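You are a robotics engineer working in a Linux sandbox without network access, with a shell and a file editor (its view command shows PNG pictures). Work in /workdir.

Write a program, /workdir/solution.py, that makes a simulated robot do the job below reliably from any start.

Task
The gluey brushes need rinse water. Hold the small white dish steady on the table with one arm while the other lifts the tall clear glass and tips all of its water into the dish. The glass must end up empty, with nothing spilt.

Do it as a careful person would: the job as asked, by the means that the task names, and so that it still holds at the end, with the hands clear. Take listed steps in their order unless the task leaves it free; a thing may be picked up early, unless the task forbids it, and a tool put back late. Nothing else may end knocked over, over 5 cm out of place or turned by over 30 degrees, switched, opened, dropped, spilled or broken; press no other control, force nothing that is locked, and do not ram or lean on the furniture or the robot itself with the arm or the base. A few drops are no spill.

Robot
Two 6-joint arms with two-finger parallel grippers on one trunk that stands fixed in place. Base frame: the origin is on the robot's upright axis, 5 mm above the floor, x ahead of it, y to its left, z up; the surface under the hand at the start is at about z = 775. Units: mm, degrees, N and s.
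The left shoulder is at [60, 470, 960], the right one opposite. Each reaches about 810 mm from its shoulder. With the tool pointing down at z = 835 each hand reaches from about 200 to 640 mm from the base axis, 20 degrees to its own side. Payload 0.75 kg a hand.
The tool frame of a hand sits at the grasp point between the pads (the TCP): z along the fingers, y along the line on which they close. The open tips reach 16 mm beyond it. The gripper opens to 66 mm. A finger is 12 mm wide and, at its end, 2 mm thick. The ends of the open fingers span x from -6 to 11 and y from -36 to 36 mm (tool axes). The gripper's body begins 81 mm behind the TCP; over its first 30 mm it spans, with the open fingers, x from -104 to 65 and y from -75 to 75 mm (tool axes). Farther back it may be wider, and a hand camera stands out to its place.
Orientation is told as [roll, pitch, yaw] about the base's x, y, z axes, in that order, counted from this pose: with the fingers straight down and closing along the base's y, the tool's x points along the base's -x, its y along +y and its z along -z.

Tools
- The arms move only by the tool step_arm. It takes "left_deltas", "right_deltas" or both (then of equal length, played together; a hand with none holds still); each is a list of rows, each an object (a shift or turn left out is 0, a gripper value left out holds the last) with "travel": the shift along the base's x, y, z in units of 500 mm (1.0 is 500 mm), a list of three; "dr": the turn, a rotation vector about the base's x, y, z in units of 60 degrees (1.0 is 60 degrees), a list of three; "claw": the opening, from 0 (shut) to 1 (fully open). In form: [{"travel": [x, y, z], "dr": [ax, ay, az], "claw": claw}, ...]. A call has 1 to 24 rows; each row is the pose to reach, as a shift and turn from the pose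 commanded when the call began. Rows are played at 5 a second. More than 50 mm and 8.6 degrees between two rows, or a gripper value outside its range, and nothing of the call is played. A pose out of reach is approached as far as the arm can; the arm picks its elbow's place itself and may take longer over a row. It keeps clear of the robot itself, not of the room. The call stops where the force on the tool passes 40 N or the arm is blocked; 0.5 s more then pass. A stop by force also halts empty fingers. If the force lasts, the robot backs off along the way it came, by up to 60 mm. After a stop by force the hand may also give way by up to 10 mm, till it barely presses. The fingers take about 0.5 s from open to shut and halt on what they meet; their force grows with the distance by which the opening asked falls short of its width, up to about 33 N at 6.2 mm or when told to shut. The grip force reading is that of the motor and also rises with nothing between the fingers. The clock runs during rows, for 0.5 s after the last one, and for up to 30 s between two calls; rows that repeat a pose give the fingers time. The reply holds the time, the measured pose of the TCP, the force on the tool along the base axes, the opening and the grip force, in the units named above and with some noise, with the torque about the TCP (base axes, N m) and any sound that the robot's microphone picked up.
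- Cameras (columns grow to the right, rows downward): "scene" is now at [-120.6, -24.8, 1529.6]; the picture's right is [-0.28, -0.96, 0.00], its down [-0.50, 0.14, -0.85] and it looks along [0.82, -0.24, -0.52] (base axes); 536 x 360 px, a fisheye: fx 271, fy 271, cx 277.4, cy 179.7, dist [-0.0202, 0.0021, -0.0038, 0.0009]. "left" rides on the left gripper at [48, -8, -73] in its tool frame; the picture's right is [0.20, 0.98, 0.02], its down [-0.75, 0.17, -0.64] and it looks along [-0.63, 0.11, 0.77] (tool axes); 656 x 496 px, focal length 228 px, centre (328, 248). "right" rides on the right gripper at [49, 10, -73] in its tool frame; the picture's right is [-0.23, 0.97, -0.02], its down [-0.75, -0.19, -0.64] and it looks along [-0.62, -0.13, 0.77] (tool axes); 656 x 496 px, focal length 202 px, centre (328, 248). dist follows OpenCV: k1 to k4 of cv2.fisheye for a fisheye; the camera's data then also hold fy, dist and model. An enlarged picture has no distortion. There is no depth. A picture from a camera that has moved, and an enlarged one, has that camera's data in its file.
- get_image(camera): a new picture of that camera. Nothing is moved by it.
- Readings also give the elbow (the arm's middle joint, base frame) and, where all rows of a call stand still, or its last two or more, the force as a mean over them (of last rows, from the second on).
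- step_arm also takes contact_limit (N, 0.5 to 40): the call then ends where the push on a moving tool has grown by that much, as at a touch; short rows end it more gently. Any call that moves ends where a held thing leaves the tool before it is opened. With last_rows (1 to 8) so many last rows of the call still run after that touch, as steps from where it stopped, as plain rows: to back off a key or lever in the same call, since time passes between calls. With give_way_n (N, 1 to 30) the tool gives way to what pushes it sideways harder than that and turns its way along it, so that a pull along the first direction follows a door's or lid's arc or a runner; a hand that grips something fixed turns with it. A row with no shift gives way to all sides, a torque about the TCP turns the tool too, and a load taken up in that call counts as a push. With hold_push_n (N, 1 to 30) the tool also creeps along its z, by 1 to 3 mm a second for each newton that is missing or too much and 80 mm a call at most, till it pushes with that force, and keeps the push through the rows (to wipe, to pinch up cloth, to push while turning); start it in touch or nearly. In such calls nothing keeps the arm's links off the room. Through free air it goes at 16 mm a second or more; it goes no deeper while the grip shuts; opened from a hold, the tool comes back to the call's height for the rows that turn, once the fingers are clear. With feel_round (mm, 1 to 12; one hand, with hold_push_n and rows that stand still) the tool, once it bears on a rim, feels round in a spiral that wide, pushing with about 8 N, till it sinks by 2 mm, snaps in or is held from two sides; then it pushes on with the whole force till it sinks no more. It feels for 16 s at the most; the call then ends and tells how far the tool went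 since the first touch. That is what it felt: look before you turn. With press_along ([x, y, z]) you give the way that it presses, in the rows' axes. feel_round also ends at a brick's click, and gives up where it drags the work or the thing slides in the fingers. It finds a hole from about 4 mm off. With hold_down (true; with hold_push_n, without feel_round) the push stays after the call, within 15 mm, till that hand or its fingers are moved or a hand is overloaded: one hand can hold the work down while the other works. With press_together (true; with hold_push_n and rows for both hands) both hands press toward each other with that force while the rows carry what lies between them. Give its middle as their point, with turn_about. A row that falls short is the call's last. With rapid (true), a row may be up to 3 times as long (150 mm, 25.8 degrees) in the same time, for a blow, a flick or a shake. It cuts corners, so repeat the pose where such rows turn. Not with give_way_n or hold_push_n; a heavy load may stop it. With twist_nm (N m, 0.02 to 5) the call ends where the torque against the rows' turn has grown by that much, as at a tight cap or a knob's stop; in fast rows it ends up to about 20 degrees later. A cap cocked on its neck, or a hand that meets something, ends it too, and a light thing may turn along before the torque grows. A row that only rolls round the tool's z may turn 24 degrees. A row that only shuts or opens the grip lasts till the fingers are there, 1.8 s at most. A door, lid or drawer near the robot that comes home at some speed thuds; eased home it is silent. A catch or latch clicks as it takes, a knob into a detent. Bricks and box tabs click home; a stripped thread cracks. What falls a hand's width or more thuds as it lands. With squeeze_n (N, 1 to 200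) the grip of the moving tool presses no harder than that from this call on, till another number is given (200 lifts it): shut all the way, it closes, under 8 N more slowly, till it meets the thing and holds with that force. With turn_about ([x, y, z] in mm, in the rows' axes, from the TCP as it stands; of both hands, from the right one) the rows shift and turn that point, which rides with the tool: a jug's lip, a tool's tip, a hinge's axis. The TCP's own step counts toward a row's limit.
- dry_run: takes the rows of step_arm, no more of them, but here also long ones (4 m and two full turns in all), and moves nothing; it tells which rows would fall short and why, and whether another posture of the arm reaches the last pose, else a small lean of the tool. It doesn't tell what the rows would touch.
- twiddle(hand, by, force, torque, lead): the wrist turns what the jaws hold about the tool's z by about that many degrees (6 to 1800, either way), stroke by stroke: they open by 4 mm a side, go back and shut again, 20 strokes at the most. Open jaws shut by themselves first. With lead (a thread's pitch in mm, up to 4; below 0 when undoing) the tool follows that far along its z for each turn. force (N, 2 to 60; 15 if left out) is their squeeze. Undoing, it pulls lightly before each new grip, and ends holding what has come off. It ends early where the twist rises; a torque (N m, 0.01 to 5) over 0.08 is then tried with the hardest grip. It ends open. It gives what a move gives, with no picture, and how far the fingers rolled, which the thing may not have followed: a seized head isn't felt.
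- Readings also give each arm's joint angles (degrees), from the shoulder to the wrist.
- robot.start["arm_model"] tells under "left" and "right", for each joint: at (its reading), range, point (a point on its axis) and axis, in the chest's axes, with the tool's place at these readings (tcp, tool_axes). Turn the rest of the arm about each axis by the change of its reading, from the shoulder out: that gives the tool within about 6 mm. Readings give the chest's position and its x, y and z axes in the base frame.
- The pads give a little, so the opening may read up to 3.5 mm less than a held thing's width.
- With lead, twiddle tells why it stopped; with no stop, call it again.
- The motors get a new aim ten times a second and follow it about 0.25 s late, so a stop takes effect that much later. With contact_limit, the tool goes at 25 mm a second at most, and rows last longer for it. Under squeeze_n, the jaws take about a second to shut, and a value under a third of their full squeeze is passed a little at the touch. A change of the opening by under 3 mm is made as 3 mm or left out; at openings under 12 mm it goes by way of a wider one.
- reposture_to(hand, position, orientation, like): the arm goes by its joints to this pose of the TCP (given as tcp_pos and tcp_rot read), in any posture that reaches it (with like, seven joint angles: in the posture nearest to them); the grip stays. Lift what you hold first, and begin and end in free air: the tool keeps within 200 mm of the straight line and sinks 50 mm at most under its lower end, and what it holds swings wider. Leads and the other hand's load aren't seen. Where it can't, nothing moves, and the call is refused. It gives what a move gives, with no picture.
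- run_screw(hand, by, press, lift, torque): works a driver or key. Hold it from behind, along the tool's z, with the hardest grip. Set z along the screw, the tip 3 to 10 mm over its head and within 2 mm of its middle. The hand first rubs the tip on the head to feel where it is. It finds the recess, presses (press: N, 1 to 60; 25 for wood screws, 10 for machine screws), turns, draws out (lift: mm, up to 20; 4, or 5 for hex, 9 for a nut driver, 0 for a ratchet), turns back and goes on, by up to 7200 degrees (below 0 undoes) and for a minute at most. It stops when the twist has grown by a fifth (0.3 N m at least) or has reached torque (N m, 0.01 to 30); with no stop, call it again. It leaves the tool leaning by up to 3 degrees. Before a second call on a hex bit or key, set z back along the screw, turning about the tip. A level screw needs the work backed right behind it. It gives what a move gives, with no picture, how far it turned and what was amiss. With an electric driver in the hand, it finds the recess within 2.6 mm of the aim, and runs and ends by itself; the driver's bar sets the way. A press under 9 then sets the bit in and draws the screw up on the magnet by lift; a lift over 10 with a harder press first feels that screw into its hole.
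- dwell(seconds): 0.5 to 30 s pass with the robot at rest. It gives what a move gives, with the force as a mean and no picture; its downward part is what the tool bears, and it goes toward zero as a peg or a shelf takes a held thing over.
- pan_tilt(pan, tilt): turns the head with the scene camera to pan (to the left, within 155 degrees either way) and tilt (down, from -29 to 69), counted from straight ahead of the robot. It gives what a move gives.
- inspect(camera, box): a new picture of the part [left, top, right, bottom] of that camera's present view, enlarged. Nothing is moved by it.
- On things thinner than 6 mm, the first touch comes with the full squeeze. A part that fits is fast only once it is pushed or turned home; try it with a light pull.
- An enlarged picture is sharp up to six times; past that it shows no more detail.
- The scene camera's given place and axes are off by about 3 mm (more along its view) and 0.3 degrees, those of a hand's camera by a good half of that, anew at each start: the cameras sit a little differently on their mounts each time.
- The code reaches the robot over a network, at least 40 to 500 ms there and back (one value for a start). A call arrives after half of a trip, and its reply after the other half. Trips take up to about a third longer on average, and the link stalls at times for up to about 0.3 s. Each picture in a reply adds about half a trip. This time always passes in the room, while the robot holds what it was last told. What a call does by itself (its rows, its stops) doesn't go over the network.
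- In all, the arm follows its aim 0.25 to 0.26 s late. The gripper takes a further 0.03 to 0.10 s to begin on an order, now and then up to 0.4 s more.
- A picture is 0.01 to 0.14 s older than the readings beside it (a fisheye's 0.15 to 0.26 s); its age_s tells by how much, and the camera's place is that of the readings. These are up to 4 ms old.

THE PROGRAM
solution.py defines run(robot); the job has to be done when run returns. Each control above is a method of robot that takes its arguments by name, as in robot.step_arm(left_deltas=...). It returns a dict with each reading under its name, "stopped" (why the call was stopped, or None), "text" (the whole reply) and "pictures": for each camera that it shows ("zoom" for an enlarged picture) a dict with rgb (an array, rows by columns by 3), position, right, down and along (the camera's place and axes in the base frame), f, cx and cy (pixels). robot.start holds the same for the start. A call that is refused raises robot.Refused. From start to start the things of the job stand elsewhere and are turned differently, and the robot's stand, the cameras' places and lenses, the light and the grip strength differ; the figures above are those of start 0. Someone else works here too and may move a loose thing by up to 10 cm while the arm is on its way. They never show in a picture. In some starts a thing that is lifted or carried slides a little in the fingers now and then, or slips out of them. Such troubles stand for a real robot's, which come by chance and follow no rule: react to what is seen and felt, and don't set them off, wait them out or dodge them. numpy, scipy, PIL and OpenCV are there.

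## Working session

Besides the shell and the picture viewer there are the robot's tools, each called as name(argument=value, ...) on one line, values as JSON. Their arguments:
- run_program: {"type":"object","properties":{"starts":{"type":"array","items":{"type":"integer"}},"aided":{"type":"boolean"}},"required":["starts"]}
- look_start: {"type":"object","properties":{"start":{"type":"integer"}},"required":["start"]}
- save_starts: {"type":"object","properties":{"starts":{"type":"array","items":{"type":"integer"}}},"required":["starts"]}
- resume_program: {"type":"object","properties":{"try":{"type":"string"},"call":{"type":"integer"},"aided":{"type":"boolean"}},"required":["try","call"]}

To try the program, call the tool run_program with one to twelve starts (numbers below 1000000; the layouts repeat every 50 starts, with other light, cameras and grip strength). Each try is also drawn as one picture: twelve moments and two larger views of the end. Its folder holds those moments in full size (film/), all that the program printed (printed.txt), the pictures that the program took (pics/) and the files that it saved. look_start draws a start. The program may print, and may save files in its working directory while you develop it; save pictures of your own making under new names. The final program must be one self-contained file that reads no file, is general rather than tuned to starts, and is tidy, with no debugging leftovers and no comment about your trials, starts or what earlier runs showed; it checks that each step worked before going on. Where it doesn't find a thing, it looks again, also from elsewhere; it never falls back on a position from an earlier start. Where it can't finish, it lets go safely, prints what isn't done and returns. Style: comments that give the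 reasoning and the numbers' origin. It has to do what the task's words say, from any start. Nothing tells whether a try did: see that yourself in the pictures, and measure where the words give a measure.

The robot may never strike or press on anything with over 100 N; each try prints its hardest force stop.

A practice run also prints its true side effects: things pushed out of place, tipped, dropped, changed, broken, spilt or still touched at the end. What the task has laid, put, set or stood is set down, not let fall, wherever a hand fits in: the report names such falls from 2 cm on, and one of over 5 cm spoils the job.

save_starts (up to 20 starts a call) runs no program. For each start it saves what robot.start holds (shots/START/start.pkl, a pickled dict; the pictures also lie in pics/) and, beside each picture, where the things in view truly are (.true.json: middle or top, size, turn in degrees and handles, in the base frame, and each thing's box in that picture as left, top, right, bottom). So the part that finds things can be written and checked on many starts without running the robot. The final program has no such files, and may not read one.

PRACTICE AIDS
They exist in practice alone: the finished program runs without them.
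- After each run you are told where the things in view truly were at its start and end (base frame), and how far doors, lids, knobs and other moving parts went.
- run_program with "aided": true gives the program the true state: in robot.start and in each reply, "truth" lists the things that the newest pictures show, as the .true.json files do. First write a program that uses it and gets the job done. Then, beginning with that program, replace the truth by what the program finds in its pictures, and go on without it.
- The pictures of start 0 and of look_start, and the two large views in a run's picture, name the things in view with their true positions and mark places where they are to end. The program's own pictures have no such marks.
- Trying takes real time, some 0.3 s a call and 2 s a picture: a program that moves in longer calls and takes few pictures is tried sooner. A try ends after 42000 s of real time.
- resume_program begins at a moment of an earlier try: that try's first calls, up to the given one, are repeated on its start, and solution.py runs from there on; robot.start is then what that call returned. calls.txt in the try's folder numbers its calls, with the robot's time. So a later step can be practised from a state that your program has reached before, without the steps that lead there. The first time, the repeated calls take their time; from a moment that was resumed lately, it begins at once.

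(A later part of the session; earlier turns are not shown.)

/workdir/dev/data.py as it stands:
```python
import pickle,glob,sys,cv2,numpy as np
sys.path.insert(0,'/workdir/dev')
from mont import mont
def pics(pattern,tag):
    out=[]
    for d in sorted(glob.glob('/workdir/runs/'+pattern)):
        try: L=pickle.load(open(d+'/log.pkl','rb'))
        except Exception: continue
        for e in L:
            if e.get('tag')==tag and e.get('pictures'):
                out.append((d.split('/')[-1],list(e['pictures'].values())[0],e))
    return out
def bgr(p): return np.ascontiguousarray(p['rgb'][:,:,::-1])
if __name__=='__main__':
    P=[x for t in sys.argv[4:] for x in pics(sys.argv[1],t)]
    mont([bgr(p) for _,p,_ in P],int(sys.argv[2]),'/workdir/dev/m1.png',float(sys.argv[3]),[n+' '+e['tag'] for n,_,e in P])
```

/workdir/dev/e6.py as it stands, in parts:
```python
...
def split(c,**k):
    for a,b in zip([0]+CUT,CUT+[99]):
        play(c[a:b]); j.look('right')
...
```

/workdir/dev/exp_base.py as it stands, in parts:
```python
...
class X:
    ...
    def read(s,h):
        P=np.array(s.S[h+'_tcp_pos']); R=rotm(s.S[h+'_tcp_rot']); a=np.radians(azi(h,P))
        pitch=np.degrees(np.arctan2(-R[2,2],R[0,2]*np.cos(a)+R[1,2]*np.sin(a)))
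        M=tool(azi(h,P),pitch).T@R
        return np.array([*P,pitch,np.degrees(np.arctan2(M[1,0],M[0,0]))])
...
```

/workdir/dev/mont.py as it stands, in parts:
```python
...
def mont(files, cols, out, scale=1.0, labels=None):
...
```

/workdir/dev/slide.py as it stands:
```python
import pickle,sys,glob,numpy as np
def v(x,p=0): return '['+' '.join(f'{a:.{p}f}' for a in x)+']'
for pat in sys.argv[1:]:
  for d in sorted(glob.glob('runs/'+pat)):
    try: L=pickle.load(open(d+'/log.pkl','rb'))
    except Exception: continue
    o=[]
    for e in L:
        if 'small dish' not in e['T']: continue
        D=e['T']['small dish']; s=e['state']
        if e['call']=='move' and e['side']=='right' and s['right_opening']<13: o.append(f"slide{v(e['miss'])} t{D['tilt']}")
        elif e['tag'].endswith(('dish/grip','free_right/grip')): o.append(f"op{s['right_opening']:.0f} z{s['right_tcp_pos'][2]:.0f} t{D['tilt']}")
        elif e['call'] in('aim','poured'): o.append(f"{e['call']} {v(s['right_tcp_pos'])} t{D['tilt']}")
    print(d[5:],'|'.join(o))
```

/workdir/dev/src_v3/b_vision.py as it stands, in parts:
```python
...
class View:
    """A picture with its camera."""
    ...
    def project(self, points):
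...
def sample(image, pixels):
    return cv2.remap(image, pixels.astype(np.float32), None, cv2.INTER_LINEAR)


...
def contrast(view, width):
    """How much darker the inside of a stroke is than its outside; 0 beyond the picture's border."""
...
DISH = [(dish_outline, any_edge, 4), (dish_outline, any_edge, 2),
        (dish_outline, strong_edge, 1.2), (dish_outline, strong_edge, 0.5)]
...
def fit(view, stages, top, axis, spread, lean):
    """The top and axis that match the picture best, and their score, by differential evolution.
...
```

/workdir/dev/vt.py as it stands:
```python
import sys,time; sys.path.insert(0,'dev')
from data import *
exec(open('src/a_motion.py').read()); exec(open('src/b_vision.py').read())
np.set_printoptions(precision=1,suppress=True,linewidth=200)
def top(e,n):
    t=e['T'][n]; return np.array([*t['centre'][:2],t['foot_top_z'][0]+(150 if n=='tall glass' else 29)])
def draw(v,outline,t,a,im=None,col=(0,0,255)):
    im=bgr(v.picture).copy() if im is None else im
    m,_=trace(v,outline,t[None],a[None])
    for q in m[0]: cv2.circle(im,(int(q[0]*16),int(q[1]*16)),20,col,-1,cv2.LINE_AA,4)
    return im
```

run_program(starts=[72,77,76,70,78,80,81,82,83,84,85,86], aided=true)

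```text
start 72: the program ran to its end; ended at 235 s after 179 calls; force stops 0; side effects: none; picture: runs/055_start72/film.png
truly, at the start (base frame, mm): tall glass middle [281.0, 18.0, 859.0], turned -109.0 degrees; small dish middle [358.0, -183.0, 799.0], turned -87.0 degrees; kitchen scale tare button middle [548.0, 183.0, 803.0], slid to -0.0 (shut 0.0, open 2.0); dial middle [626.0, 91.0, 832.0], turned to 0.0 degrees (shut 0.0, open 355.0); kitchen timer middle [626.0, 91.0, 801.0], turned -81.0 degrees; jar lid middle [641.0, -59.0, 807.0], turned -33.0 degrees
truly, at the end (base frame, mm): tall glass middle [271.0, 12.0, 859.0], turned -132.0 degrees; small dish middle [356.0, -183.0, 799.0], turned -84.0 degrees; kitchen scale middle [617.0, 258.0, 793.0], turned -75.0 degrees; soft mop brush middle [543.0, -204.0, 792.0], turned -166.0 degrees
truly, parts that move: kitchen scale tare button slides from 0 (shut) to 2 (open) mm: -0 at the start, -0 to -0 on the way, -0 at the end; dial turns from 0 (shut) to 355 (open) degrees: 0 at the start, 0 to 0 on the way, 0 at the end
Trying again: the glass has slid in the fingers.
Trying again: the left hand's camera has lost the glass.
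Done: the glass stands empty, its water is in the dish.

start 77: the program ran to its end; ended at 188 s after 145 calls; force stops 0; side effects: none; picture: runs/055_start77/film.png
truly, at the start (base frame, mm): tall glass middle [396.0, 222.0, 857.0], turned 153.0 degrees; small dish middle [445.0, -172.0, 796.0], turned -155.0 degrees; kitchen scale tare button middle [507.0, 190.0, 801.0], slid to -0.0 (shut 0.0, open 2.0); kitchen scale middle [598.0, 237.0, 791.0], turned -95.0 degrees; soft mop brush middle [536.0, -245.0, 790.0], turned -9.0 degrees; dial middle [674.0, 15.0, 829.0], turned to 0.0 degrees (shut 0.0, open 355.0); jar lid middle [647.0, -113.0, 805.0], turned -106.0 degrees
truly, at the end (base frame, mm): tall glass middle [391.0, 225.0, 857.0], turned 159.0 degrees; small dish middle [447.0, -173.0, 796.0], turned -152.0 degrees; soft mop brush middle [536.0, -245.0, 790.0], turned -9.0 degrees; kitchen scale middle [598.0, 237.0, 791.0], turned -95.0 degrees; magenta flake jar middle [617.0, -566.0, 798.0], turned -91.0 degrees; ring stamp middle [629.0, -306.0, 806.0], turned -47.0 degrees
truly, parts that move: kitchen scale tare button slides from 0 (shut) to 2 (open) mm: -0 at the start, -0 to -0 on the way, -0 at the end; dial turns from 0 (shut) to 355 (open) degrees: 0 at the start, 0 to 0 on the way, 0 at the end
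Trying again: the left hand's camera has lost the glass.
Done: the glass stands empty, its water is in the dish.

start 76: the program ran to its end; ended at 146 s after 106 calls; force stops 0; side effects: none; picture: runs/055_start76/film.png
truly, at the start (base frame, mm): tall glass middle [307.0, 181.0, 852.0], turned 41.0 degrees; small dish middle [391.0, -187.0, 792.0], turned 124.0 degrees; kitchen scale tare button middle [517.0, 215.0, 797.0], slid to -0.0 (shut 0.0, open 2.0); soft mop brush middle [537.0, -216.0, 785.0], turned -170.0 degrees; dial middle [631.0, 93.0, 825.0], turned to 0.0 degrees (shut 0.0, open 355.0); kitchen timer middle [631.0, 93.0, 795.0], turned -56.0 degrees; ring stamp middle [591.0, -307.0, 802.0], turned -110.0 degrees; jar lid middle [645.0, -91.0, 801.0], turned -73.0 degrees; kitchen scale middle [613.0, 250.0, 786.0], turned -103.0 degrees; empty jar middle [645.0, -91.0, 791.0], turned -73.0 degrees; heart stamp middle [670.0, -246.0, 802.0], turned -110.0 degrees
truly, at the end (base frame, mm): tall glass middle [310.0, 177.0, 852.0], turned 41.0 degrees; small dish middle [396.0, -187.0, 792.0], turned 120.0 degrees; ring stamp middle [591.0, -307.0, 802.0], turned -110.0 degrees; soft mop brush middle [537.0, -216.0, 785.0], turned -170.0 degrees; kitchen scale middle [613.0, 250.0, 786.0], turned -103.0 degrees; large black card middle [633.0, -635.0, 780.0], its own corners [[515.0, -500.0, 780.0], [535.0, -785.0, 780.0], [750.0, -770.0, 781.0], [731.0, -485.0, 780.0]], 100% lying open; paper sheet middle [653.0, -605.0, 780.0], its own corners [[534.0, -475.0, 780.0], [558.0, -753.0, 780.0], [773.0, -735.0, 780.0], [749.0, -457.0, 780.0]], 100% lying open
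truly, parts that move: kitchen scale tare button slides from 0 (shut) to 2 (open) mm: -0 at the start, -0 to -0 on the way, -0 at the end; dial turns from 0 (shut) to 355 (open) degrees: 0 at the start, 0 to 0 on the way, 0 at the end
Done: the glass stands empty, its water is in the dish.

start 70: the program ran to its end; ended at 132 s after 101 calls; force stops 0; side effects: none; picture: runs/055_start70/film.png
truly, at the start (base frame, mm): tall glass middle [323.0, 156.0, 859.0], turned -9.0 degrees; small dish middle [332.0, -134.0, 799.0], turned 173.0 degrees; kitchen scale tare button middle [597.0, 156.0, 803.0], slid to -0.0 (shut 0.0, open 2.0); kitchen scale middle [626.0, 254.0, 793.0], turned -49.0 degrees; dial middle [678.0, 97.0, 832.0], turned to 0.0 degrees (shut 0.0, open 355.0); soft mop brush middle [553.0, -184.0, 793.0], turned -172.0 degrees; kitchen timer middle [678.0, 97.0, 802.0], turned -35.0 degrees
truly, at the end (base frame, mm): tall glass middle [320.0, 156.0, 859.0], turned -5.0 degrees; small dish middle [334.0, -134.0, 799.0], turned 172.0 degrees; kitchen scale middle [626.0, 254.0, 793.0], turned -49.0 degrees; soft mop brush middle [553.0, -184.0, 793.0], turned -172.0 degrees; ring stamp middle [619.0, -248.0, 809.0], turned -64.0 degrees; large black card middle [629.0, -608.0, 787.0], its own corners [[518.0, -467.0, 787.0], [524.0, -753.0, 787.0], [740.0, -748.0, 787.0], [734.0, -463.0, 787.0]], 100% lying open; paper sheet middle [651.0, -579.0, 786.0], its own corners [[538.0, -443.0, 786.0], [548.0, -722.0, 786.0], [764.0, -714.0, 786.0], [754.0, -435.0, 786.0]], 100% lying open; paper sheet middle [660.0, -580.0, 787.0], its own corners [[547.0, -444.0, 787.0], [557.0, -723.0, 787.0], [773.0, -715.0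, 790.0], [763.0, -436.0, 787.0]], 100% lying open
truly, parts that move: kitchen scale tare button slides from 0 (shut) to 2 (open) mm: -0 at the start, -0 to -0 on the way, -0 at the end; dial turns from 0 (shut) to 355 (open) degrees: 0 at the start, 0 to 0 on the way, 0 at the end
Done: the glass stands empty, its water is in the dish.

start 78: the program ran to its end; ended at 168 s after 130 calls; force stops 0; side effects: none; picture: runs/055_start78/film.png
truly, at the start (base frame, mm): tall glass middle [324.0, 248.0, 847.0], turned -83.0 degrees; small dish middle [514.0, 41.0, 787.0], turned 4.0 degrees; soft mop brush middle [574.0, -99.0, 780.0], turned -2.0 degrees; heart stamp middle [664.0, -37.0, 797.0], turned -147.0 degrees
truly, at the end (base frame, mm): tall glass middle [330.0, 249.0, 848.0], turned -82.0 degrees; small dish middle [512.0, 39.0, 787.0], turned 3.0 degrees; kitchen scale middle [608.0, 381.0, 781.0], turned -93.0 degrees; dial middle [676.0, 206.0, 820.0], turned to 0.0 degrees (shut 0.0, open 355.0); kitchen timer middle [676.0, 206.0, 790.0], turned -82.0 degrees
truly, parts that move: kitchen scale tare button slides from 0 (shut) to 2 (open) mm: -0 at the start, -0 to -0 on the way, -0 at the end; dial turns from 0 (shut) to 355 (open) degrees: 0 at the start, 0 to 0 on the way, 0 at the end
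Trying again: the dish is not where it was.
Trying again: the dish is not where it was.
Done: the glass stands empty, its water is in the dish.

start 80: the program ran to its end; ended at 195 s after 155 calls; force stops 0; side effects: none; picture: runs/055_start80/film.png
truly, at the start (base frame, mm): tall glass middle [347.0, 116.0, 853.0], turned 18.0 degrees; small dish middle [442.0, -157.0, 793.0], turned -58.0 degrees; kitchen scale tare button middle [562.0, 209.0, 798.0], slid to -0.0 (shut 0.0, open 2.0); dial middle [667.0, 105.0, 826.0], turned to 0.0 degrees (shut 0.0, open 355.0); kitchen scale middle [641.0, 273.0, 787.0], turned -84.0 degrees; kitchen timer middle [667.0, 105.0, 796.0], turned -48.0 degrees
truly, at the end (base frame, mm): tall glass middle [345.0, 118.0, 853.0], turned 1.0 degrees; small dish middle [444.0, -156.0, 793.0], turned -54.0 degrees; kitchen scale middle [641.0, 273.0, 787.0], turned -84.0 degrees; soft mop brush middle [578.0, -196.0, 787.0], turned -166.0 degrees
truly, parts that move: kitchen scale tare button slides from 0 (shut) to 2 (open) mm: -0 at the start, -0 to -0 on the way, -0 at the end; dial turns from 0 (shut) to 355 (open) degrees: 0 at the start, 0 to 0 on the way, 0 at the end
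Trying again: the glass has slid in the fingers.
Trying again: the glass has slid in the fingers.
Done: the glass stands empty, its water is in the dish.

start 81: the program ran to its end; ended at 131 s after 112 calls; force stops 0; side effects: none; picture: runs/055_start81/film.png
truly, at the start (base frame, mm): tall glass middle [420.0, 205.0, 851.0], turned 27.0 degrees; small dish middle [422.0, -64.0, 791.0], turned 1.0 degrees; kitchen scale tare button middle [560.0, 269.0, 795.0], slid to -0.0 (shut 0.0, open 2.0); soft mop brush middle [579.0, -136.0, 785.0], turned -165.0 degrees; heart stamp middle [624.0, -83.0, 801.0], turned -122.0 degrees; kitchen scale middle [639.0, 334.0, 785.0], turned -83.0 degrees; ring stamp middle [671.0, -173.0, 801.0], turned -44.0 degrees; dial middle [717.0, 134.0, 824.0], turned to 0.0 degrees (shut 0.0, open 355.0)
truly, at the end (base frame, mm): tall glass middle [429.0, 204.0, 851.0], turned 34.0 degrees; small dish middle [493.0, -68.0, 791.0], turned 8.0 degrees; kitchen scale middle [639.0, 334.0, 785.0], turned -83.0 degrees; kitchen scale tare button middle [560.0, 269.0, 795.0], slid to -0.0 (shut 0.0, open 2.0); magenta flake jar middle [687.0, -449.0, 793.0], turned -86.0 degrees
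truly, parts that move: kitchen scale tare button slides from 0 (shut) to 2 (open) mm: -0 at the start, -0 to -0 on the way, -0 at the end; dial turns from 0 (shut) to 355 (open) degrees: 0 at the start, 0 to 0 on the way, 0 at the end
Trying again: the dish is not where it was.
Done: the glass stands empty, its water is in the dish.

start 82: the program ran to its end; ended at 161 s after 102 calls; force stops 0; side effects: none; picture: runs/055_start82/film.png
truly, at the start (base frame, mm): tall glass middle [316.0, 121.0, 855.0], turned -68.0 degrees; small dish middle [292.0, -207.0, 795.0], turned -37.0 degrees; kitchen scale tare button middle [538.0, 66.0, 800.0], slid to -0.0 (shut 0.0, open 2.0); soft mop brush middle [536.0, -296.0, 789.0], turned -12.0 degrees; kitchen scale middle [604.0, 144.0, 789.0], turned -73.0 degrees
truly, at the end (base frame, mm): tall glass middle [320.0, 118.0, 855.0], turned -67.0 degrees; small dish middle [297.0, -202.0, 795.0], turned -36.0 degrees; soft mop brush middle [536.0, -296.0, 789.0], turned -12.0 degrees; ring stamp middle [651.0, -365.0, 805.0], turned -66.0 degrees; magenta flake jar middle [603.0, -621.0, 797.0], turned -94.0 degrees
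truly, parts that move: kitchen scale tare button slides from 0 (shut) to 2 (open) mm: -0 at the start, -0 to -0 on the way, -0 at the end; dial turns from 0 (shut) to 355 (open) degrees: 0 at the start, 0 to 0 on the way, 0 at the end
Done: the glass stands empty, its water is in the dish.

start 83: the program ran to its end; ended at 137 s after 99 calls; force stops 0; side effects: none; picture: runs/055_start83/film.png
truly, at the start (base frame, mm): tall glass middle [354.0, 94.0, 860.0], turned -173.0 degrees; small dish middle [381.0, -185.0, 800.0], turned -160.0 degrees; soft mop brush middle [566.0, -309.0, 793.0], turned -175.0 degrees; ring stamp middle [648.0, -358.0, 809.0], turned -121.0 degrees; kitchen scale tare button middle [597.0, 107.0, 804.0], slid to -0.0 (shut 0.0, open 2.0); jar lid middle [700.0, -181.0, 808.0], turned -35.0 degrees; heart stamp middle [693.0, -321.0, 809.0], turned -102.0 degrees
truly, at the end (base frame, mm): tall glass middle [354.0, 94.0, 860.0], turned -173.0 degrees; small dish middle [382.0, -183.0, 800.0], turned -155.0 degrees; soft mop brush middle [566.0, -309.0, 793.0], turned -175.0 degrees; ring stamp middle [648.0, -358.0, 809.0], turned -121.0 degrees; magenta flake jar middle [617.0, -636.0, 802.0], turned -96.0 degrees; heart stamp middle [693.0, -321.0, 809.0], turned -102.0 degrees
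truly, parts that move: kitchen scale tare button slides from 0 (shut) to 2 (open) mm: -0 at the start, -0 to -0 on the way, -0 at the end; dial turns from 0 (shut) to 355 (open) degrees: 0 at the start, 0 to 0 on the way, 0 at the end
Done: the glass stands empty, its water is in the dish.

start 84: the program ran to its end; ended at 162 s after 110 calls; force stops 0; side effects: none; picture: runs/055_start84/film.png
truly, at the start (base frame, mm): tall glass middle [438.0, 104.0, 846.0], turned 60.0 degrees; small dish middle [318.0, -117.0, 786.0], turned -150.0 degrees; kitchen scale tare button middle [598.0, 119.0, 791.0], slid to -0.0 (shut 0.0, open 2.0); kitchen scale middle [625.0, 217.0, 780.0], turned -48.0 degrees
truly, at the end (base frame, mm): tall glass middle [441.0, 102.0, 846.0], turned 59.0 degrees; small dish middle [386.0, -48.0, 786.0], turned -151.0 degrees; soft mop brush middle [560.0, -238.0, 780.0], turned -5.0 degrees; kitchen scale middle [625.0, 217.0, 780.0], turned -48.0 degrees; ring stamp middle [625.0, -239.0, 796.0], turned -75.0 degrees; magenta flake jar middle [663.0, -553.0, 788.0], turned -87.0 degrees
truly, parts that move: kitchen scale tare button slides from 0 (shut) to 2 (open) mm: -0 at the start, -0 to -0 on the way, -0 at the end; dial turns from 0 (shut) to 355 (open) degrees: 0 at the start, 0 to 0 on the way, 0 at the end
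Trying again: the dish is not where it was.
Done: the glass stands empty, its water is in the dish.

start 85: the program ran to its end; ended at 144 s after 96 calls; force stops 0; side effects: none; picture: runs/055_start85/film.png
truly, at the start (base frame, mm): tall glass middle [350.0, 83.0, 852.0], turned 120.0 degrees; small dish middle [469.0, -87.0, 791.0], turned 173.0 degrees; kitchen scale tare button middle [585.0, 137.0, 796.0], slid to -0.0 (shut 0.0, open 2.0); soft mop brush middle [548.0, -267.0, 785.0], turned -10.0 degrees; ring stamp middle [635.0, -297.0, 801.0], turned -97.0 degrees; heart stamp middle [668.0, -218.0, 801.0], turned -69.0 degrees; jar lid middle [681.0, -153.0, 800.0], turned -59.0 degrees; kitchen scale middle [672.0, 191.0, 786.0], turned -91.0 degrees
truly, at the end (base frame, mm): tall glass middle [344.0, 82.0, 852.0], turned 118.0 degrees; small dish middle [470.0, -65.0, 791.0], turned 179.0 degrees; soft mop brush middle [548.0, -267.0, 785.0], turned -10.0 degrees; magenta flake jar middle [615.0, -591.0, 793.0], turned -94.0 degrees; ring stamp middle [635.0, -297.0, 801.0], turned -97.0 degrees
truly, parts that move: kitchen scale tare button slides from 0 (shut) to 2 (open) mm: -0 at the start, -0 to -0 on the way, -0 at the end; dial turns from 0 (shut) to 355 (open) degrees: 0 at the start, 0 to 0 on the way, 0 at the end
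Done: the glass stands empty, its water is in the dish.

start 86: the program ran to its end; ended at 162 s after 113 calls; force stops 0; side effects: none; picture: runs/055_start86/film.png
truly, at the start (base frame, mm): tall glass middle [346.0, 235.0, 851.0], turned -68.0 degrees; small dish middle [399.0, 50.0, 791.0], turned -49.0 degrees; soft mop brush middle [512.0, -157.0, 785.0], turned -4.0 degrees; heart stamp middle [582.0, -113.0, 801.0], turned -135.0 degrees; kitchen scale tare button middle [525.0, 214.0, 795.0], slid to -0.0 (shut 0.0, open 2.0); jar lid middle [631.0, -28.0, 800.0], turned -73.0 degrees
truly, at the end (base frame, mm): tall glass middle [339.0, 233.0, 851.0], turned -70.0 degrees; small dish middle [459.0, 107.0, 791.0], turned -42.0 degrees; kitchen scale middle [581.0, 299.0, 785.0], turned -66.0 degrees; magenta flake jar middle [612.0, -472.0, 793.0], turned -88.0 degrees; kitchen scale tare button middle [525.0, 214.0, 795.0], slid to -0.0 (shut 0.0, open 2.0); soft mop brush middle [512.0, -157.0, 785.0], turned -4.0 degrees; large black card middle [630.0, -571.0, 779.0], its own corners [[506.0, -441.0, 779.0], [540.0, -725.0, 779.0], [754.0, -700.0, 779.0], [721.0, -416.0, 779.0]], 100% lying open; paper sheet middle [649.0, -540.0, 779.0], its own corners [[524.0, -415.0, 779.0], [561.0, -692.0, 779.0], [775.0, -664.0, 779.0], [738.0, -387.0, 779.0]], 100% lying open; paper sheet middle [658.0, -540.0, 779.0], its own corners [[533.0, -416.0, 779.0], [570.0, -693.0, 779.0], [784.0, -664.0, 782.0], [747.0, -387.0, 779.0]], 100% lying open
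truly, parts that move: kitchen scale tare button slides from 0 (shut) to 2 (open) mm: -0 at the start, -0 to -0 on the way, -0 at the end; dial turns from 0 (shut) to 355 (open) degrees: 0 at the start, 0 to 0 on the way, 0 at the end
Trying again: the dish is not where it was.
Done: the glass stands empty, its water is in the dish.
```

```bash
cd /workdir && python3 dev/slip.py '055*'; python3 dev/lat.py '055*' | tail -18 | head -13; python3 dev/slide.py '055*' | sed 's/op26 z10.. t0|//'; python3 dev/log.py 055_start78 dish 2>&1 | head -32
```

```text
055_start70 
   grip@50 [-71 -3 -15] | +12s pour/carry [-76 -2 -13][-0 -11] sc0.42 z815 t8 | +39s put_back [-66 -2 -20][-0 -16] sc0.39 z811 t11 | +45s put_back/carry [-71 -0 -18][1 -14] sc0.40 z820 t4
055_start72 
   grip@57 [-68 -6 -9] | +3s pour/take_glass [-37 -4 -5][1 -6] sc0.28 z784 t0 TROUBLE the glass has slid in the fi pour/take_glass 
   grip@96 [-70 -6 -7] TROUBLE the left hand's camera has l check_hold/measure_hold 
   grip@194 [-67 -7 -13]
055_start76 
   grip@54 [-69 -1 -10] | +9s pour/carry [-74 1 -8][1 -9] sc0.39 z811 t4 | +45s put_back/carry [-68 -2 -12][1 -11] sc0.36 z815 t3
055_start77 
   grip@52 [-66 -1 -15] | +3s pour/take_glass [-68 -2 -10][-0 -11] sc0.32 z808 t2 | +38s put_back [-69 -1 -10][-0 -11] sc0.35 z823 t6 | +41s put_back/carry [-63 -3 -11][-1 -13] sc0.35 z825 t5 | +46s put_back/carry [-68 -1 -11][0 -14] sc0.25 z812 t3 TROUBLE the left hand's camera has l check_hold/measure_hold 
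   grip@148 [-69 -2 -12]
055_start78 
   grip@85 [-66 -1 -13] | +5s pour/carry [-65 -1 -21][0 -12] sc0.50 z800 t4
055_start80 
   grip@46 [-67 -2 -13] | +6s pour/carry [-31 -3 -19][1 -8] sc0.36 z778 t2 TROUBLE the glass has slid in the fi pour/carry 
   grip@84 [-66 -3 -13] | +2s pour/take_glass [-38 -2 -6][-0 -11] sc0.36 z778 t0 TROUBLE the glass has slid in the fi pour/take_glass 
   grip@118 [-70 -1 -14] | +9s pour/carry [-56 -3 -19][-0 -15] sc0.43 z800 t5
055_start81 
   grip@58 [-68 -0 -12] | +34s put_back/carry [-76 3 -10][1 -12] sc0.36 z822 t6 | +37s put_back/carry [-69 -0 -12][1 -13] sc0.39 z817 t3
055_start83 
   grip@54 [-68 -5 -17] | +37s put_back [-65 -4 -20][-1 -16] sc0.40 z816 t11
055_start85 
   grip@56 [-70 -4 -14] | +48s put_back/carry [-72 -2 -16][-0 -13] sc0.35 z818 t0
055_start86 
   grip@77 [-70 -2 -10] | +6s pour/carry [-65 -4 -13][-1 -11] sc0.42 z806 t1 | +9s pour/carry [-70 -4 -11][-1 -9] sc0.36 z809 t3
055_start70 pushed z0 y0.0 hand1.2 in-2.1 t0
055_start72 pushed z7 y-4.7 hand-0.5 in-5.2 t0 | pushed z3 y-2.3 hand1.8 in-5.4 t0 | pushed z2 y-4.2 hand0.4 in-5.5 t0
055_start76 pushed z0 y-2.3 hand0.8 in-2.0 t0
055_start77 pushed z0 y0.0 hand-0.9 in-1.8 t0 | pushed z0 y0.6 hand-0.3 in-1.7 t0
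055_start78 pushed z0 y0.1 hand-0.7 in-1.0 t0
055_start80 pushed z0 y-1.4 hand0.7 in-2.5 t0 | pushed z0 y-2.1 hand0.5 in-2.9 t0 | pushed z0 y2.2 hand3.6 in-2.4 t0
055_start81 pushed z4 y4.5 hand0.7 in-1.4 t0
055_start82 pushed z0 y0.0 hand-0.7 in-1.1 t0
055_start83 pushed z0 y-1.4 hand0.6 in-3.0 t0
055_start84 pushed z0 y0.0 hand-0.2 in-2.5 t0
055_start85 pushed z0 y-2.8 hand0.2 in-3.9 t0
055_start86 pushed z0 y-3.5 hand-0.7 in-2.6 t0
[ 0.9 -1.   0.4 -1.4 -2.8] [1.9 2.3 1.1 2.2 1.4]
055_start70 op5 z815 t1|op16 z815 t0|op5 z814 t0|aim [288 -147 814] t1|poured [288 -147 814] t1|op27 z813 t0
055_start72 op5 z817 t0|slide[-1 -1 -1] t1|op16 z817 t0|op5 z816 t1|aim [322 -156 816] t0|poured [322 -156 816] t0|slide[2 1 1] t2|op26 z818 t0
055_start76 op8 z800 t1|slide[0 -1 0] t1|op17 z802 t0|op7 z802 t1|aim [358 -147 802] t0|poured [358 -147 802] t0|slide[3 2 2] t3|op26 z804 t0
055_start77 op10 z799 t3|slide[2 -1 1] t0|op16 z801 t0|op8 z801 t0|aim [403 -108 801] t0|poured [403 -108 801] t1|slide[3 1 0] t0|op26 z802 t0
055_start78 op26 z832 t0|op26 z844 t0|op6 z810 t0|op17 z809 t0|op6 z810 t1|aim [488 8 810] t0|poured [488 8 810] t0|op27 z809 t0
055_start80 op5 z812 t0|slide[2 0 1] t2|op16 z814 t0|op5 z814 t0|aim [401 -108 814] t0|poured [401 -108 814] t0|slide[3 -0 1] t2|op26 z816 t0
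055_start81 op26 z847 t0|op6 z809 t0|slide[4 1 3] t4|op16 z812 t0|op5 z812 t0|aim [459 -69 812] t0|poured [459 -69 812] t0|slide[-2 3 -4] t7|op26 z808 t0
055_start82 op7 z810 t0|slide[1 0 0] t2|op16 z810 t0|op6 z810 t0|aim [262 -172 810] t0|poured [262 -172 810] t0|slide[4 3 3] t4|op27 z814 t0
055_start83 op5 z818 t1|slide[-0 0 -0] t1|op16 z819 t0|op5 z818 t0|aim [344 -147 818] t0|poured [344 -147 818] t0|slide[2 -0 1] t2|op26 z820 t0
055_start84 op26 z843 t0|op5 z795 t0|op16 z795 t0|op5 z795 t0|aim [340 -61 795] t0|poured [340 -61 795] t0|op26 z795 t0
055_start85 op5 z813 t0|slide[1 0 2] t3|op16 z816 t0|op5 z817 t1|aim [443 -96 817] t1|poured [443 -96 817] t1|op26 z816 t0
055_start86 op26 z846 t0|op6 z810 t2|op16 z810 t0|op5 z814 t4|aim [434 72 814] t4|poured [434 72 814] t4|op26 z814 t0
8 9s find/glass_near FIT 0.92 [319 246 924] d [0.7 2.0 -0.7] tilt 0.0  D[514 41] z772 t0
11 9s find/dish_near FIT 0.56 [509 40 803] d [-1.4 -0.5 0.0] tilt 0.0  D[514 41] z772 t0
13 16s hold_dish/sweep miss [-2 0 -1] lag [-0.1 -0.0 1.8] F [-22 -16 -0] 26.0 0.0 D[514 41] z772 t0
14 18s hold_dish/move miss [-0 -4 -11] lag [0.1 0.3 0.4] F [-8 -5 4] 26.0 0.0 D[514 41] z772 t0
15 18s hold_dish/dish_from_hand FIT 0.30 [519 47 808] d [10.6 7.0 4.4] tilt 2.9  D[514 41] z772 t0
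15 18s hold_dish/dish_from_hand TROUBLE ('the dish is not where it was',)
21 26s find/glass_near FIT 0.92 [319 246 924] d [-3.4 -2.0 -0.0] tilt 0.0  D[514 41] z772 t0
24 26s find/dish_near FIT 0.56 [509 39 803] d [-1.3 -0.5 0.0] tilt 0.0  D[514 41] z772 t0
26 34s hold_dish/sweep miss [1 -0 -2] lag [-0.1 0.5 0.6] F [-25 -18 -1] 26.0 0.0 D[514 41] z772 t0
27 35s hold_dish/move miss [0 0 1] lag [-0.0 0.5 -0.1] F [4 2 5] 26.0 0.1 D[514 41] z772 t0
28 35s hold_dish/dish_from_hand FIT 0.35 [509 48 798] d [0.2 8.8 -5.3] tilt 19.5  D[514 41] z772 t0
28 35s hold_dish/dish_from_hand TROUBLE ('the dish is not where it was',)
35 45s find/glass_near FIT 0.92 [319 246 924] d [-3.4 -2.0 0.1] tilt 0.0  D[514 41] z772 t0
38 45s find/dish_near FIT 0.55 [509 40 803] d [-1.4 -0.5 0.0] tilt 0.0  D[514 41] z772 t0
40 52s hold_dish/sweep miss [1 -1 -2] lag [-0.2 0.3 1.2] F [-24 -17 -1] 26.0 0.0 D[514 41] z772 t0
41 54s hold_dish/move miss [0 -1 -3] lag [-0.2 0.5 -0.0] F [4 2 6] 26.0 0.0 D[514 41] z772 t0
42 54s hold_dish/dish_from_hand FIT 0.42 [518 41 810] d [9.7 1.5 6.2] tilt 4.9  D[514 41] z772 t0
43 56s hold_dish/move miss [-0 0 -1] lag [-0.1 0.5 0.2] F [-2 -3 5] 26.0 0.0 D[514 41] z772 t0
44 56s hold_dish/dish_from_hand FIT 0.37 [518 38 809] d [-0.7 -2.8 -0.1] tilt 8.9  D[514 41] z772 t0
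45 57s hold_dish/move miss [-1 1 -1] lag [0.1 0.4 0.7] F [5 3 3] 26.0 0.2 D[514 41] z772 t0
46 61s pinch_dish/grip [487.3 8.2 809.5] F [-4 -2 3] 5.7 7.6 D[512 40] z772 t0
47 62s hold_dish/grip [487.3 8.0 809.4] F [-4 -2 3] 16.6 0.1 D[512 40] z772 t0
48 65s pinch_dish/grip [487.4 8.1 810.0] F [-3 -2 4] 5.5 8.0 D[512 40] z772 t1
49 65s check_dish/dish_near FIT 0.51 [507 38 803] d [-1.5 -1.2 0.0] tilt 0.0  D[512 40] z772 t1
82 99s check_dish/dish_near FIT 0.58 [507 38 803] d [0.1 0.0 0.0] tilt 0.0  D[512 40] z772 t0
128 165s find/dish_near FIT 0.56 [508 38 802] d [-2.0 -2.3 0.0] tilt 0.0  D[512 39] z772 t0
```

```bash
cd /workdir && cat > dev/weak.py <<'E'
exec(open('/workdir/dev/vt.py').read())
ims=[];lab=[]
for r,kind,n in eval(sys.argv[1]):
    E=[e for e in pickle.load(open('runs/'+r+'/log.pkl','rb')) if e['call']=='fit' and e['kind']==kind and 'approach' not in e['tag']]
    for e in sorted(E,key=lambda e:e['result'][2])[:n]:
        o=globals()[e['kind']][0][0]
        ims.append(draw(View(e['picture']),o,*e['result'][:2])); lab.append(r[-2:]+' '+e['tag'].split('/')[-4]+f" {e['result'][2]:.2f}")
mont(ims,3,'dev/m1.png',0.8,lab)
E
python3 dev/weak.py "[('055_start78','DISH',3),('055_start72','GLASS_FROM_SIDE',1),('055_start77','GLASS_FROM_SIDE',1),('054_start77','GLASS_FROM_SIDE',1)]"
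```

```text
(no output)
```

View /workdir/dev/m1.png

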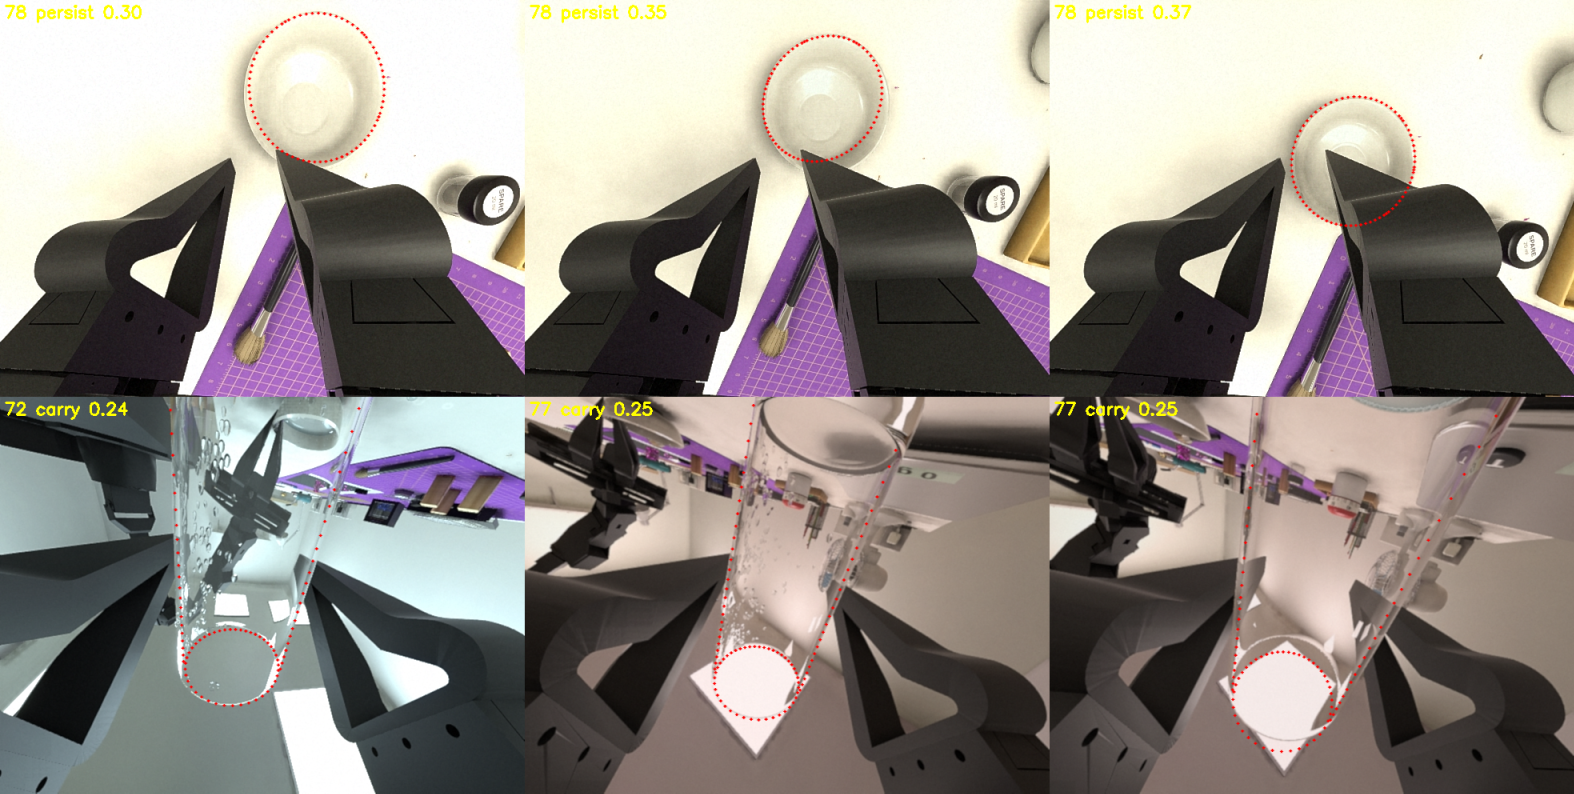

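```bash
cd /workdir && nproc && cat > dev/dishset.py <<'E'
import pickle,glob,numpy as np
S=[]
for d in sorted(glob.glob('runs/0[2-9]*')):
    try: L=pickle.load(open(d+'/log.pkl','rb'))
    except Exception: continue
    last=None
    for e in L:
        if e['call']=='fit' and e['tag'].endswith('dish_near') and 'small dish' in e['T']: last=np.array(e['T']['small dish']['centre'])
        if e['call']=='fit' and e['tag'].endswith('dish_from_hand') and len(e['guess'])>2:
            moved=last is not None and np.linalg.norm(np.array(e['T']['small dish']['centre'])-last)>15
            S.append(dict(run=d[5:],picture=e['picture'],guess=e['guess'],result=e['result'],moved=moved,first=e['guess'][2]>5))
print(len(S),sum(s['moved'] for s in S),sum(s['first'] for s in S))
pickle.dump(S,open('dev/dishset.pkl','wb'))
E
python3 dev/dishset.py
cat > dev/dishvar.py <<'E'
import os; os.environ['OMP_NUM_THREADS']=os.environ['OPENBLAS_NUM_THREADS']='1'
exec(open('/workdir/dev/vt.py').read())
cv2.setNumThreads(1)
from multiprocessing import Pool
S=pickle.load(open('dev/dishset.pkl','rb'))
def sharp(view,width):
    fine,coarse=contrast(view,width),contrast(view,3*width)
    return lambda p,n: np.tanh(np.abs(1.5*fine(p,n)-0.5*coarse(p,n))/K)
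def soft(k):
    def c(view,width):
        st=contrast(view,width); return lambda p,n: np.tanh(np.abs(st(p,n))/k)
    return c
def sharpk(k):
    def c(view,width):
        fine,coarse=contrast(view,width),contrast(view,2*width)
        return lambda p,n: np.tanh(np.maximum(2*np.abs(fine(p,n))-np.abs(coarse(p,n)),0)/k)
    return c
def mix(a,b,w=0.5):
    def c(view,width):
        A,B=a(view,width),b(view,width); return lambda p,n:(1-w)*A(p,n)+w*B(p,n)
    return c
def st(c,w=(1.2,0.5)): return DISH[:2]+[(dish_outline,c,x) for x in w]
V=dict(base=DISH,any=st(any_edge),outer=st(outermost_edge,(0.9,0.6)),mix=st(mix(strong_edge,any_edge)),mixo=st(mix(strong_edge,outermost_edge),(0.9,0.5)),soft=st(soft(0.04)),sharp=st(sharpk(0.05)))
def job(a):
    i,k,j=a; s=S[i]; t,ax,sp,ln=s['guess']; d=np.random.default_rng(i*10+j).normal(size=3)*sp*0.4*(j>0)
    r=fit(View(s['picture']),V[k],t+d,ax,sp,ln); return np.r_[r[0],np.degrees(r[1][:2]),r[2]]
if __name__=='__main__':
    R={}
    with Pool() as P:
        for k in V:
            R[k]=np.array(P.map(job,[(i,k,j) for i in range(len(S)) for j in range(3)])).reshape(len(S),3,6)
            r=R[k]; ok=np.array([not s['moved'] for s in S]); f=np.array([s['first'] for s in S])
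            sp=np.linalg.norm(r[:,:,:3]-np.median(r[:,:,:3],1)[:,None],axis=2).max(1)
            pr=[i for i in range(1,len(S)) if not f[i] and ok[i]]; d2=np.array([r[i,:,:3]-r[i-1,:,:3] for i in pr]).reshape(-1,3)
            tilt=np.linalg.norm(r[ok&f][:,:,3:5],axis=2)
            print(k,'rep1',np.percentile(sp[ok&f],[50,90,100]),'rep2',np.percentile(sp[ok&~f],[50,90,100]),'d2 sd',d2.std(0),'max',np.abs(d2).max(0),'tilt',np.percentile(tilt,[50,90,100]),'score1',np.percentile(r[ok&f][:,:,5],[0,10,50]).round(2).tolist(),'score2',np.percentile(r[ok&~f][:,:,5],[0,10,50]).round(2).tolist(),'moved',r[~ok][:,:,5].max().round(2),flush=True)
    pickle.dump(R,open('dev/dishvar.pkl','wb'))
E
time python3 dev/dishvar.py
```

```text
2
162 19 91
base rep1 [ 0.2  1.2 16.3] rep2 [ 1.   3.5 11.6] d2 sd [1.9 2.3 2.5] max [ 7.9  8.  10.6] tilt [ 3.2  5.4 19.1] score1 [0.3, 0.48, 0.6] score2 [0.35, 0.39, 0.47] moved 0.67
any rep1 [ 0.3  2.4 14.6] rep2 [ 0.6  2.9 12.5] d2 sd [2.1 2.4 2.8] max [ 8.2  8.4 13.4] tilt [ 3.4  5.9 10.1] score1 [0.45, 0.55, 0.61] score2 [0.36, 0.41, 0.46] moved 0.7
outer rep1 [ 0.4  1.8 28.1] rep2 [ 0.7  5.  15.5] d2 sd [2.  2.5 3.5] max [ 7.6  8.4 14.8] tilt [3.3 5.8 8.3] score1 [0.27, 0.42, 0.47] score2 [0.24, 0.27, 0.33] moved 0.5
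mix rep1 [ 0.2  0.7 17.3] rep2 [0.7 3.  8.7] d2 sd [1.8 2.2 2.7] max [ 7.7  7.5 10.2] tilt [3.5 5.9 9.2] score1 [0.34, 0.52, 0.6] score2 [0.37, 0.4, 0.45] moved 0.68
mixo rep1 [ 0.2  1.7 18.1] rep2 [0.7 3.  9.5] d2 sd [1.9 2.4 3.1] max [ 8.   8.6 10.1] tilt [3.7 6.1 8.8] score1 [0.33, 0.45, 0.52] score2 [0.26, 0.31, 0.39] moved 0.56
soft rep1 [ 0.3  1.  18.9] rep2 [1.2 3.6 6.7] d2 sd [1.9 2.4 2.7] max [ 8.2  6.7 12.2] tilt [ 3.6  6.  10.5] score1 [0.54, 0.77, 0.83] score2 [0.47, 0.64, 0.72] moved 0.92
sharp rep1 [0.4 1.3 9.6] rep2 [1.1 3.3 8.6] d2 sd [2.  2.3 2.5] max [ 8.7  7.1 10. ] tilt [ 3.2  5.1 10.4] score1 [0.46, 0.64, 0.77] score2 [0.28, 0.47, 0.58] moved 0.83
real	4m46.188s
user	8m53.179s
sys	0m26.591s
```

```bash
cd /workdir && cp dev/dishvar.pkl dev/dishvar1.pkl && python3 - <<'E'
s=open('dev/dishvar.py').read()
a=s.index("V=dict("); b=s.index("def job")
s=s[:a]+'''def gate(c):
    def g(view,width):
        C=c(view,width); k=int(2*width)*2+3
        lit=(cv2.erode(view.grey,np.ones((k,k)))>0.45*np.percentile(view.grey,90)).astype(np.float32)
        return lambda p,n: C(p,n)*sample(lit,p)
    return g
V=dict(sharpany=st(mix(sharpk(0.05),any_edge)),gsharp=st(gate(sharpk(0.05))),gsharp1=st(gate(sharpk(0.1))),
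 gsharp3=[(dish_outline,any_edge,4),(dish_outline,any_edge,2),(dish_outline,gate(sharpk(0.05)),1),(dish_outline,gate(sharpk(0.05)),0.5)])
'''+s[b:]
s=s.replace("t+d,ax,sp,ln)","t+d,ax,sp,ln if s['first'] or k!='gsharp3' else 0)")
open('dev/dishvar.py','w').write(s)
E
time python3 dev/dishvar.py
```

```text
sharpany rep1 [ 0.3  2.5 13.8] rep2 [0.8 2.7 7.9] d2 sd [2.  2.4 2.5] max [ 8.3 10.6 10.6] tilt [ 3.3  5.5 10.5] score1 [0.42, 0.6, 0.68] score2 [0.27, 0.43, 0.51] moved 0.77
gsharp rep1 [0.3 1.4 8.1] rep2 [ 1.3  4.  12.8] d2 sd [1.8 2.2 2.9] max [ 8.1  8.5 13.2] tilt [ 3.2  5.1 11.6] score1 [0.46, 0.61, 0.73] score2 [0.24, 0.38, 0.47] moved 0.83
gsharp1 rep1 [0.2 1.7 4.7] rep2 [ 0.8  4.9 10.9] d2 sd [1.7 2.2 2.6] max [ 8.2  6.6 11.2] tilt [3.1 4.7 8.3] score1 [0.32, 0.43, 0.55] score2 [0.14, 0.25, 0.32] moved 0.66
gsharp3 rep1 [0.3 1.7 5.9] rep2 [0.1 2.7 6.4] d2 sd [1.8 2.  2.5] max [6.8 6.3 9.9] tilt [3.1 5.2 7.7] score1 [0.45, 0.62, 0.73] score2 [0.25, 0.34, 0.43] moved 0.83
real	2m46.833s
user	5m13.464s
sys	0m15.286s
```

```bash
cd /workdir && cp dev/dishvar.pkl dev/dishvar2.pkl && cat > dev/dishout.py <<'E'
exec(open('/workdir/dev/vt.py').read())
S=pickle.load(open('dev/dishset.pkl','rb')); r=pickle.load(open('dev/dishvar.pkl','rb'))[sys.argv[1]]
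ok=np.array([not s['moved'] for s in S]); f=np.array([s['first'] for s in S])
print([(S[i]['run'][-7:],int(np.linalg.norm(r[i,0,:3]-S[i]['guess'][0])),round(float(r[i,0,5]),2),int(np.linalg.norm(r[i,0,3:5]))) for i in np.where(~ok)[0]])
sp=np.linalg.norm(r[:,:,:3]-np.median(r[:,:,:3],1)[:,None],axis=2)
d2=np.array([np.linalg.norm(r[i,:,:3]-r[i-1,:,:3],axis=1) if not f[i] else np.zeros(3) for i in range(len(S))])
ims=[];lab=[]
for m in (sp*ok[:,None],d2*ok[:,None]):
  for i in np.argsort(-m.max(1))[:5]:
    v=View(S[i]['picture']); im=None
    c=v.project(r[i,0,:3]).astype(int)
    for j,col in enumerate([(0,0,255),(0,200,0),(255,0,0)]):
        a=np.radians(r[i,j,3:5]); im=draw(v,dish_outline,r[i,j,:3],np.r_[a,np.sqrt(1-a@a)],im,col)
    y=max(c[1]-110,0); ims.append(im[y:y+220,c[0]-110:c[0]+110]); lab.append(S[i]['run'][-2:]+f' {m[i].max():.1f}')
mont(ims,5,'dev/m1.png',1.4,lab)
E
python3 dev/dishout.py gsharp3
```

```text
[('start12', 37, 0.11, 8), ('start18', 72, 0.83, 1), ('start16', 28, 0.07, 0), ('start25', 35, 0.13, 7), ('start25', 11, 0.05, 8), ('start10', 63, 0.47, 2), ('_start3', 47, 0.47, 2), ('_start5', 52, 0.28, 8), ('start50', 59, 0.8, 3), ('start51', 59, 0.18, 9), ('start54', 68, 0.14, 1), ('start62', 52, 0.62, 10), ('start65', 77, 0.68, 1), ('start67', 70, 0.19, 1), ('start70', 63, 0.45, 3), ('start74', 66, 0.47, 9), ('start81', 54, 0.15, 17), ('start84', 80, 0.35, 12), ('start86', 85, 0.38, 5)]
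```

View /workdir/dev/m1.png

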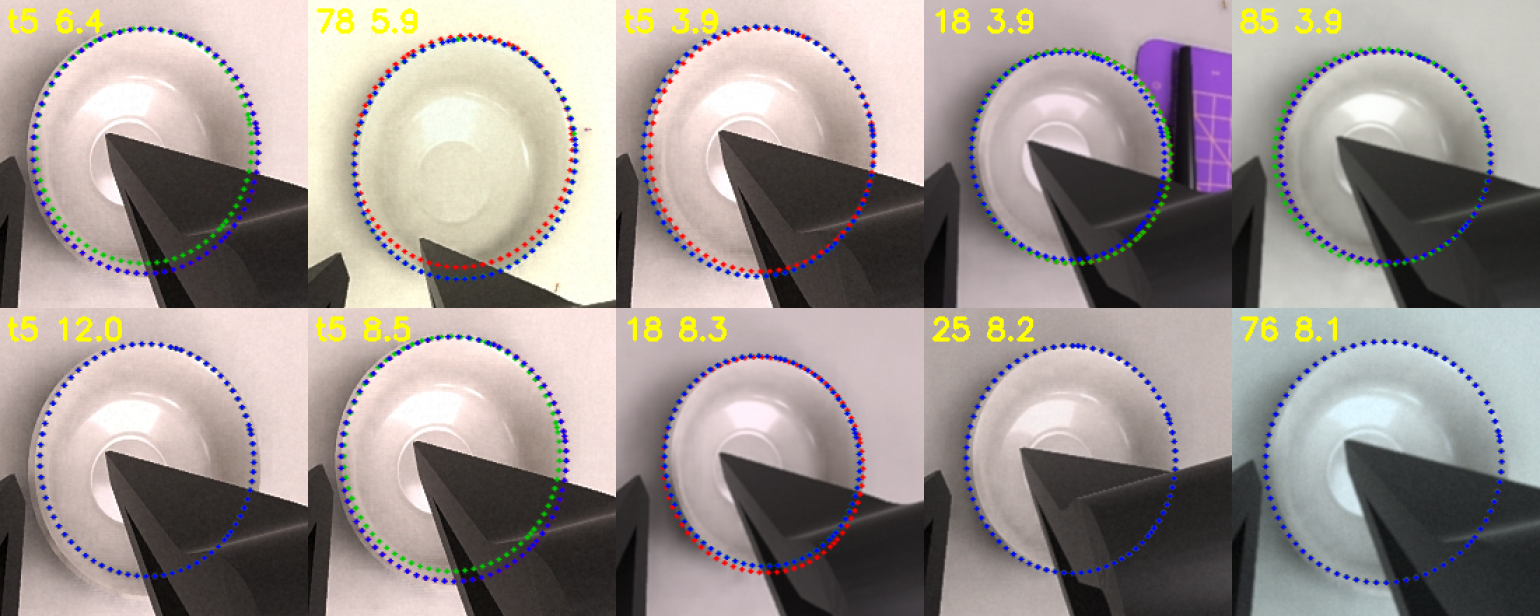

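```bash
cd /workdir && python3 - <<'E'
s=open('dev/dishvar.py').read()
a=s.index("V=dict("); b=s.index("def job")
s=s[:a]+'''g=gate(sharpk(0.05)); g1=gate(sharpk(0.1)); u=sharpk(0.07); D=dish_outline
V=dict(A=[(D,any_edge,4),(D,any_edge,2),(D,g,1),(D,g,.5)],B=[(D,any_edge,4),(D,g1,2),(D,g1,1),(D,g1,.5)],C=[(D,any_edge,4),(D,any_edge,2),(D,u,1),(D,u,.5)],E=[(D,any_edge,4),(D,any_edge,2),(D,g1,1),(D,g1,.5)])
'''+s[b:]
s=s.replace("V[k],t+d,ax,sp,ln if s['first'] or k!='gsharp3' else 0)","V[k] if s['first'] else V[k][2:],t+d,ax,sp,ln if s['first'] else 0)")
open('dev/dishvar.py','w').write(s)
E
time python3 dev/dishvar.py
```

```text
A rep1 [0.3 1.7 5.9] rep2 [0.1 0.5 3.9] d2 sd [1.9 1.9 2.6] max [9.7 6.2 8.9] tilt [3.1 5.2 7.7] score1 [0.45, 0.62, 0.73] score2 [0.3, 0.35, 0.44] moved 0.83
B rep1 [0.2 0.5 7.4] rep2 [0.1 0.2 1.4] d2 sd [1.7 1.9 2.6] max [6.  5.8 8.3] tilt [ 3.1  4.7 10.6] score1 [0.25, 0.4, 0.55] score2 [0.2, 0.22, 0.31] moved 0.66
C rep1 [ 0.2  1.5 16.2] rep2 [0.1 0.4 5.3] d2 sd [1.8 2.2 2.6] max [6.7 6.7 9.5] tilt [ 3.   4.6 10.2] score1 [0.35, 0.55, 0.69] score2 [0.31, 0.36, 0.47] moved 0.75
E rep1 [0.2 1.8 8. ] rep2 [0.1 0.2 1.4] d2 sd [1.7 2.  2.5] max [5.9 6.2 8. ] tilt [3.1 4.7 7.8] score1 [0.3, 0.43, 0.55] score2 [0.2, 0.22, 0.31] moved 0.66
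real	2m16.641s
user	4m16.917s
sys	0m11.174s
```

```bash
cd /workdir && python3 dev/dishout.py B
```

```text
[('start12', 38, 0.07, 3), ('start18', 72, 0.62, 2), ('start16', 28, 0.04, 3), ('start25', 31, 0.12, 8), ('start25', 31, 0.15, 8), ('start10', 62, 0.26, 5), ('_start3', 47, 0.32, 1), ('_start5', 52, 0.2, 8), ('start50', 59, 0.66, 3), ('start51', 60, 0.1, 3), ('start54', 66, 0.08, 11), ('start62', 52, 0.42, 10), ('start65', 73, 0.33, 3), ('start67', 69, 0.23, 27), ('start70', 63, 0.35, 3), ('start74', 67, 0.21, 5), ('start81', 89, 0.21, 17), ('start84', 101, 0.34, 9), ('start86', 83, 0.26, 1)]
```

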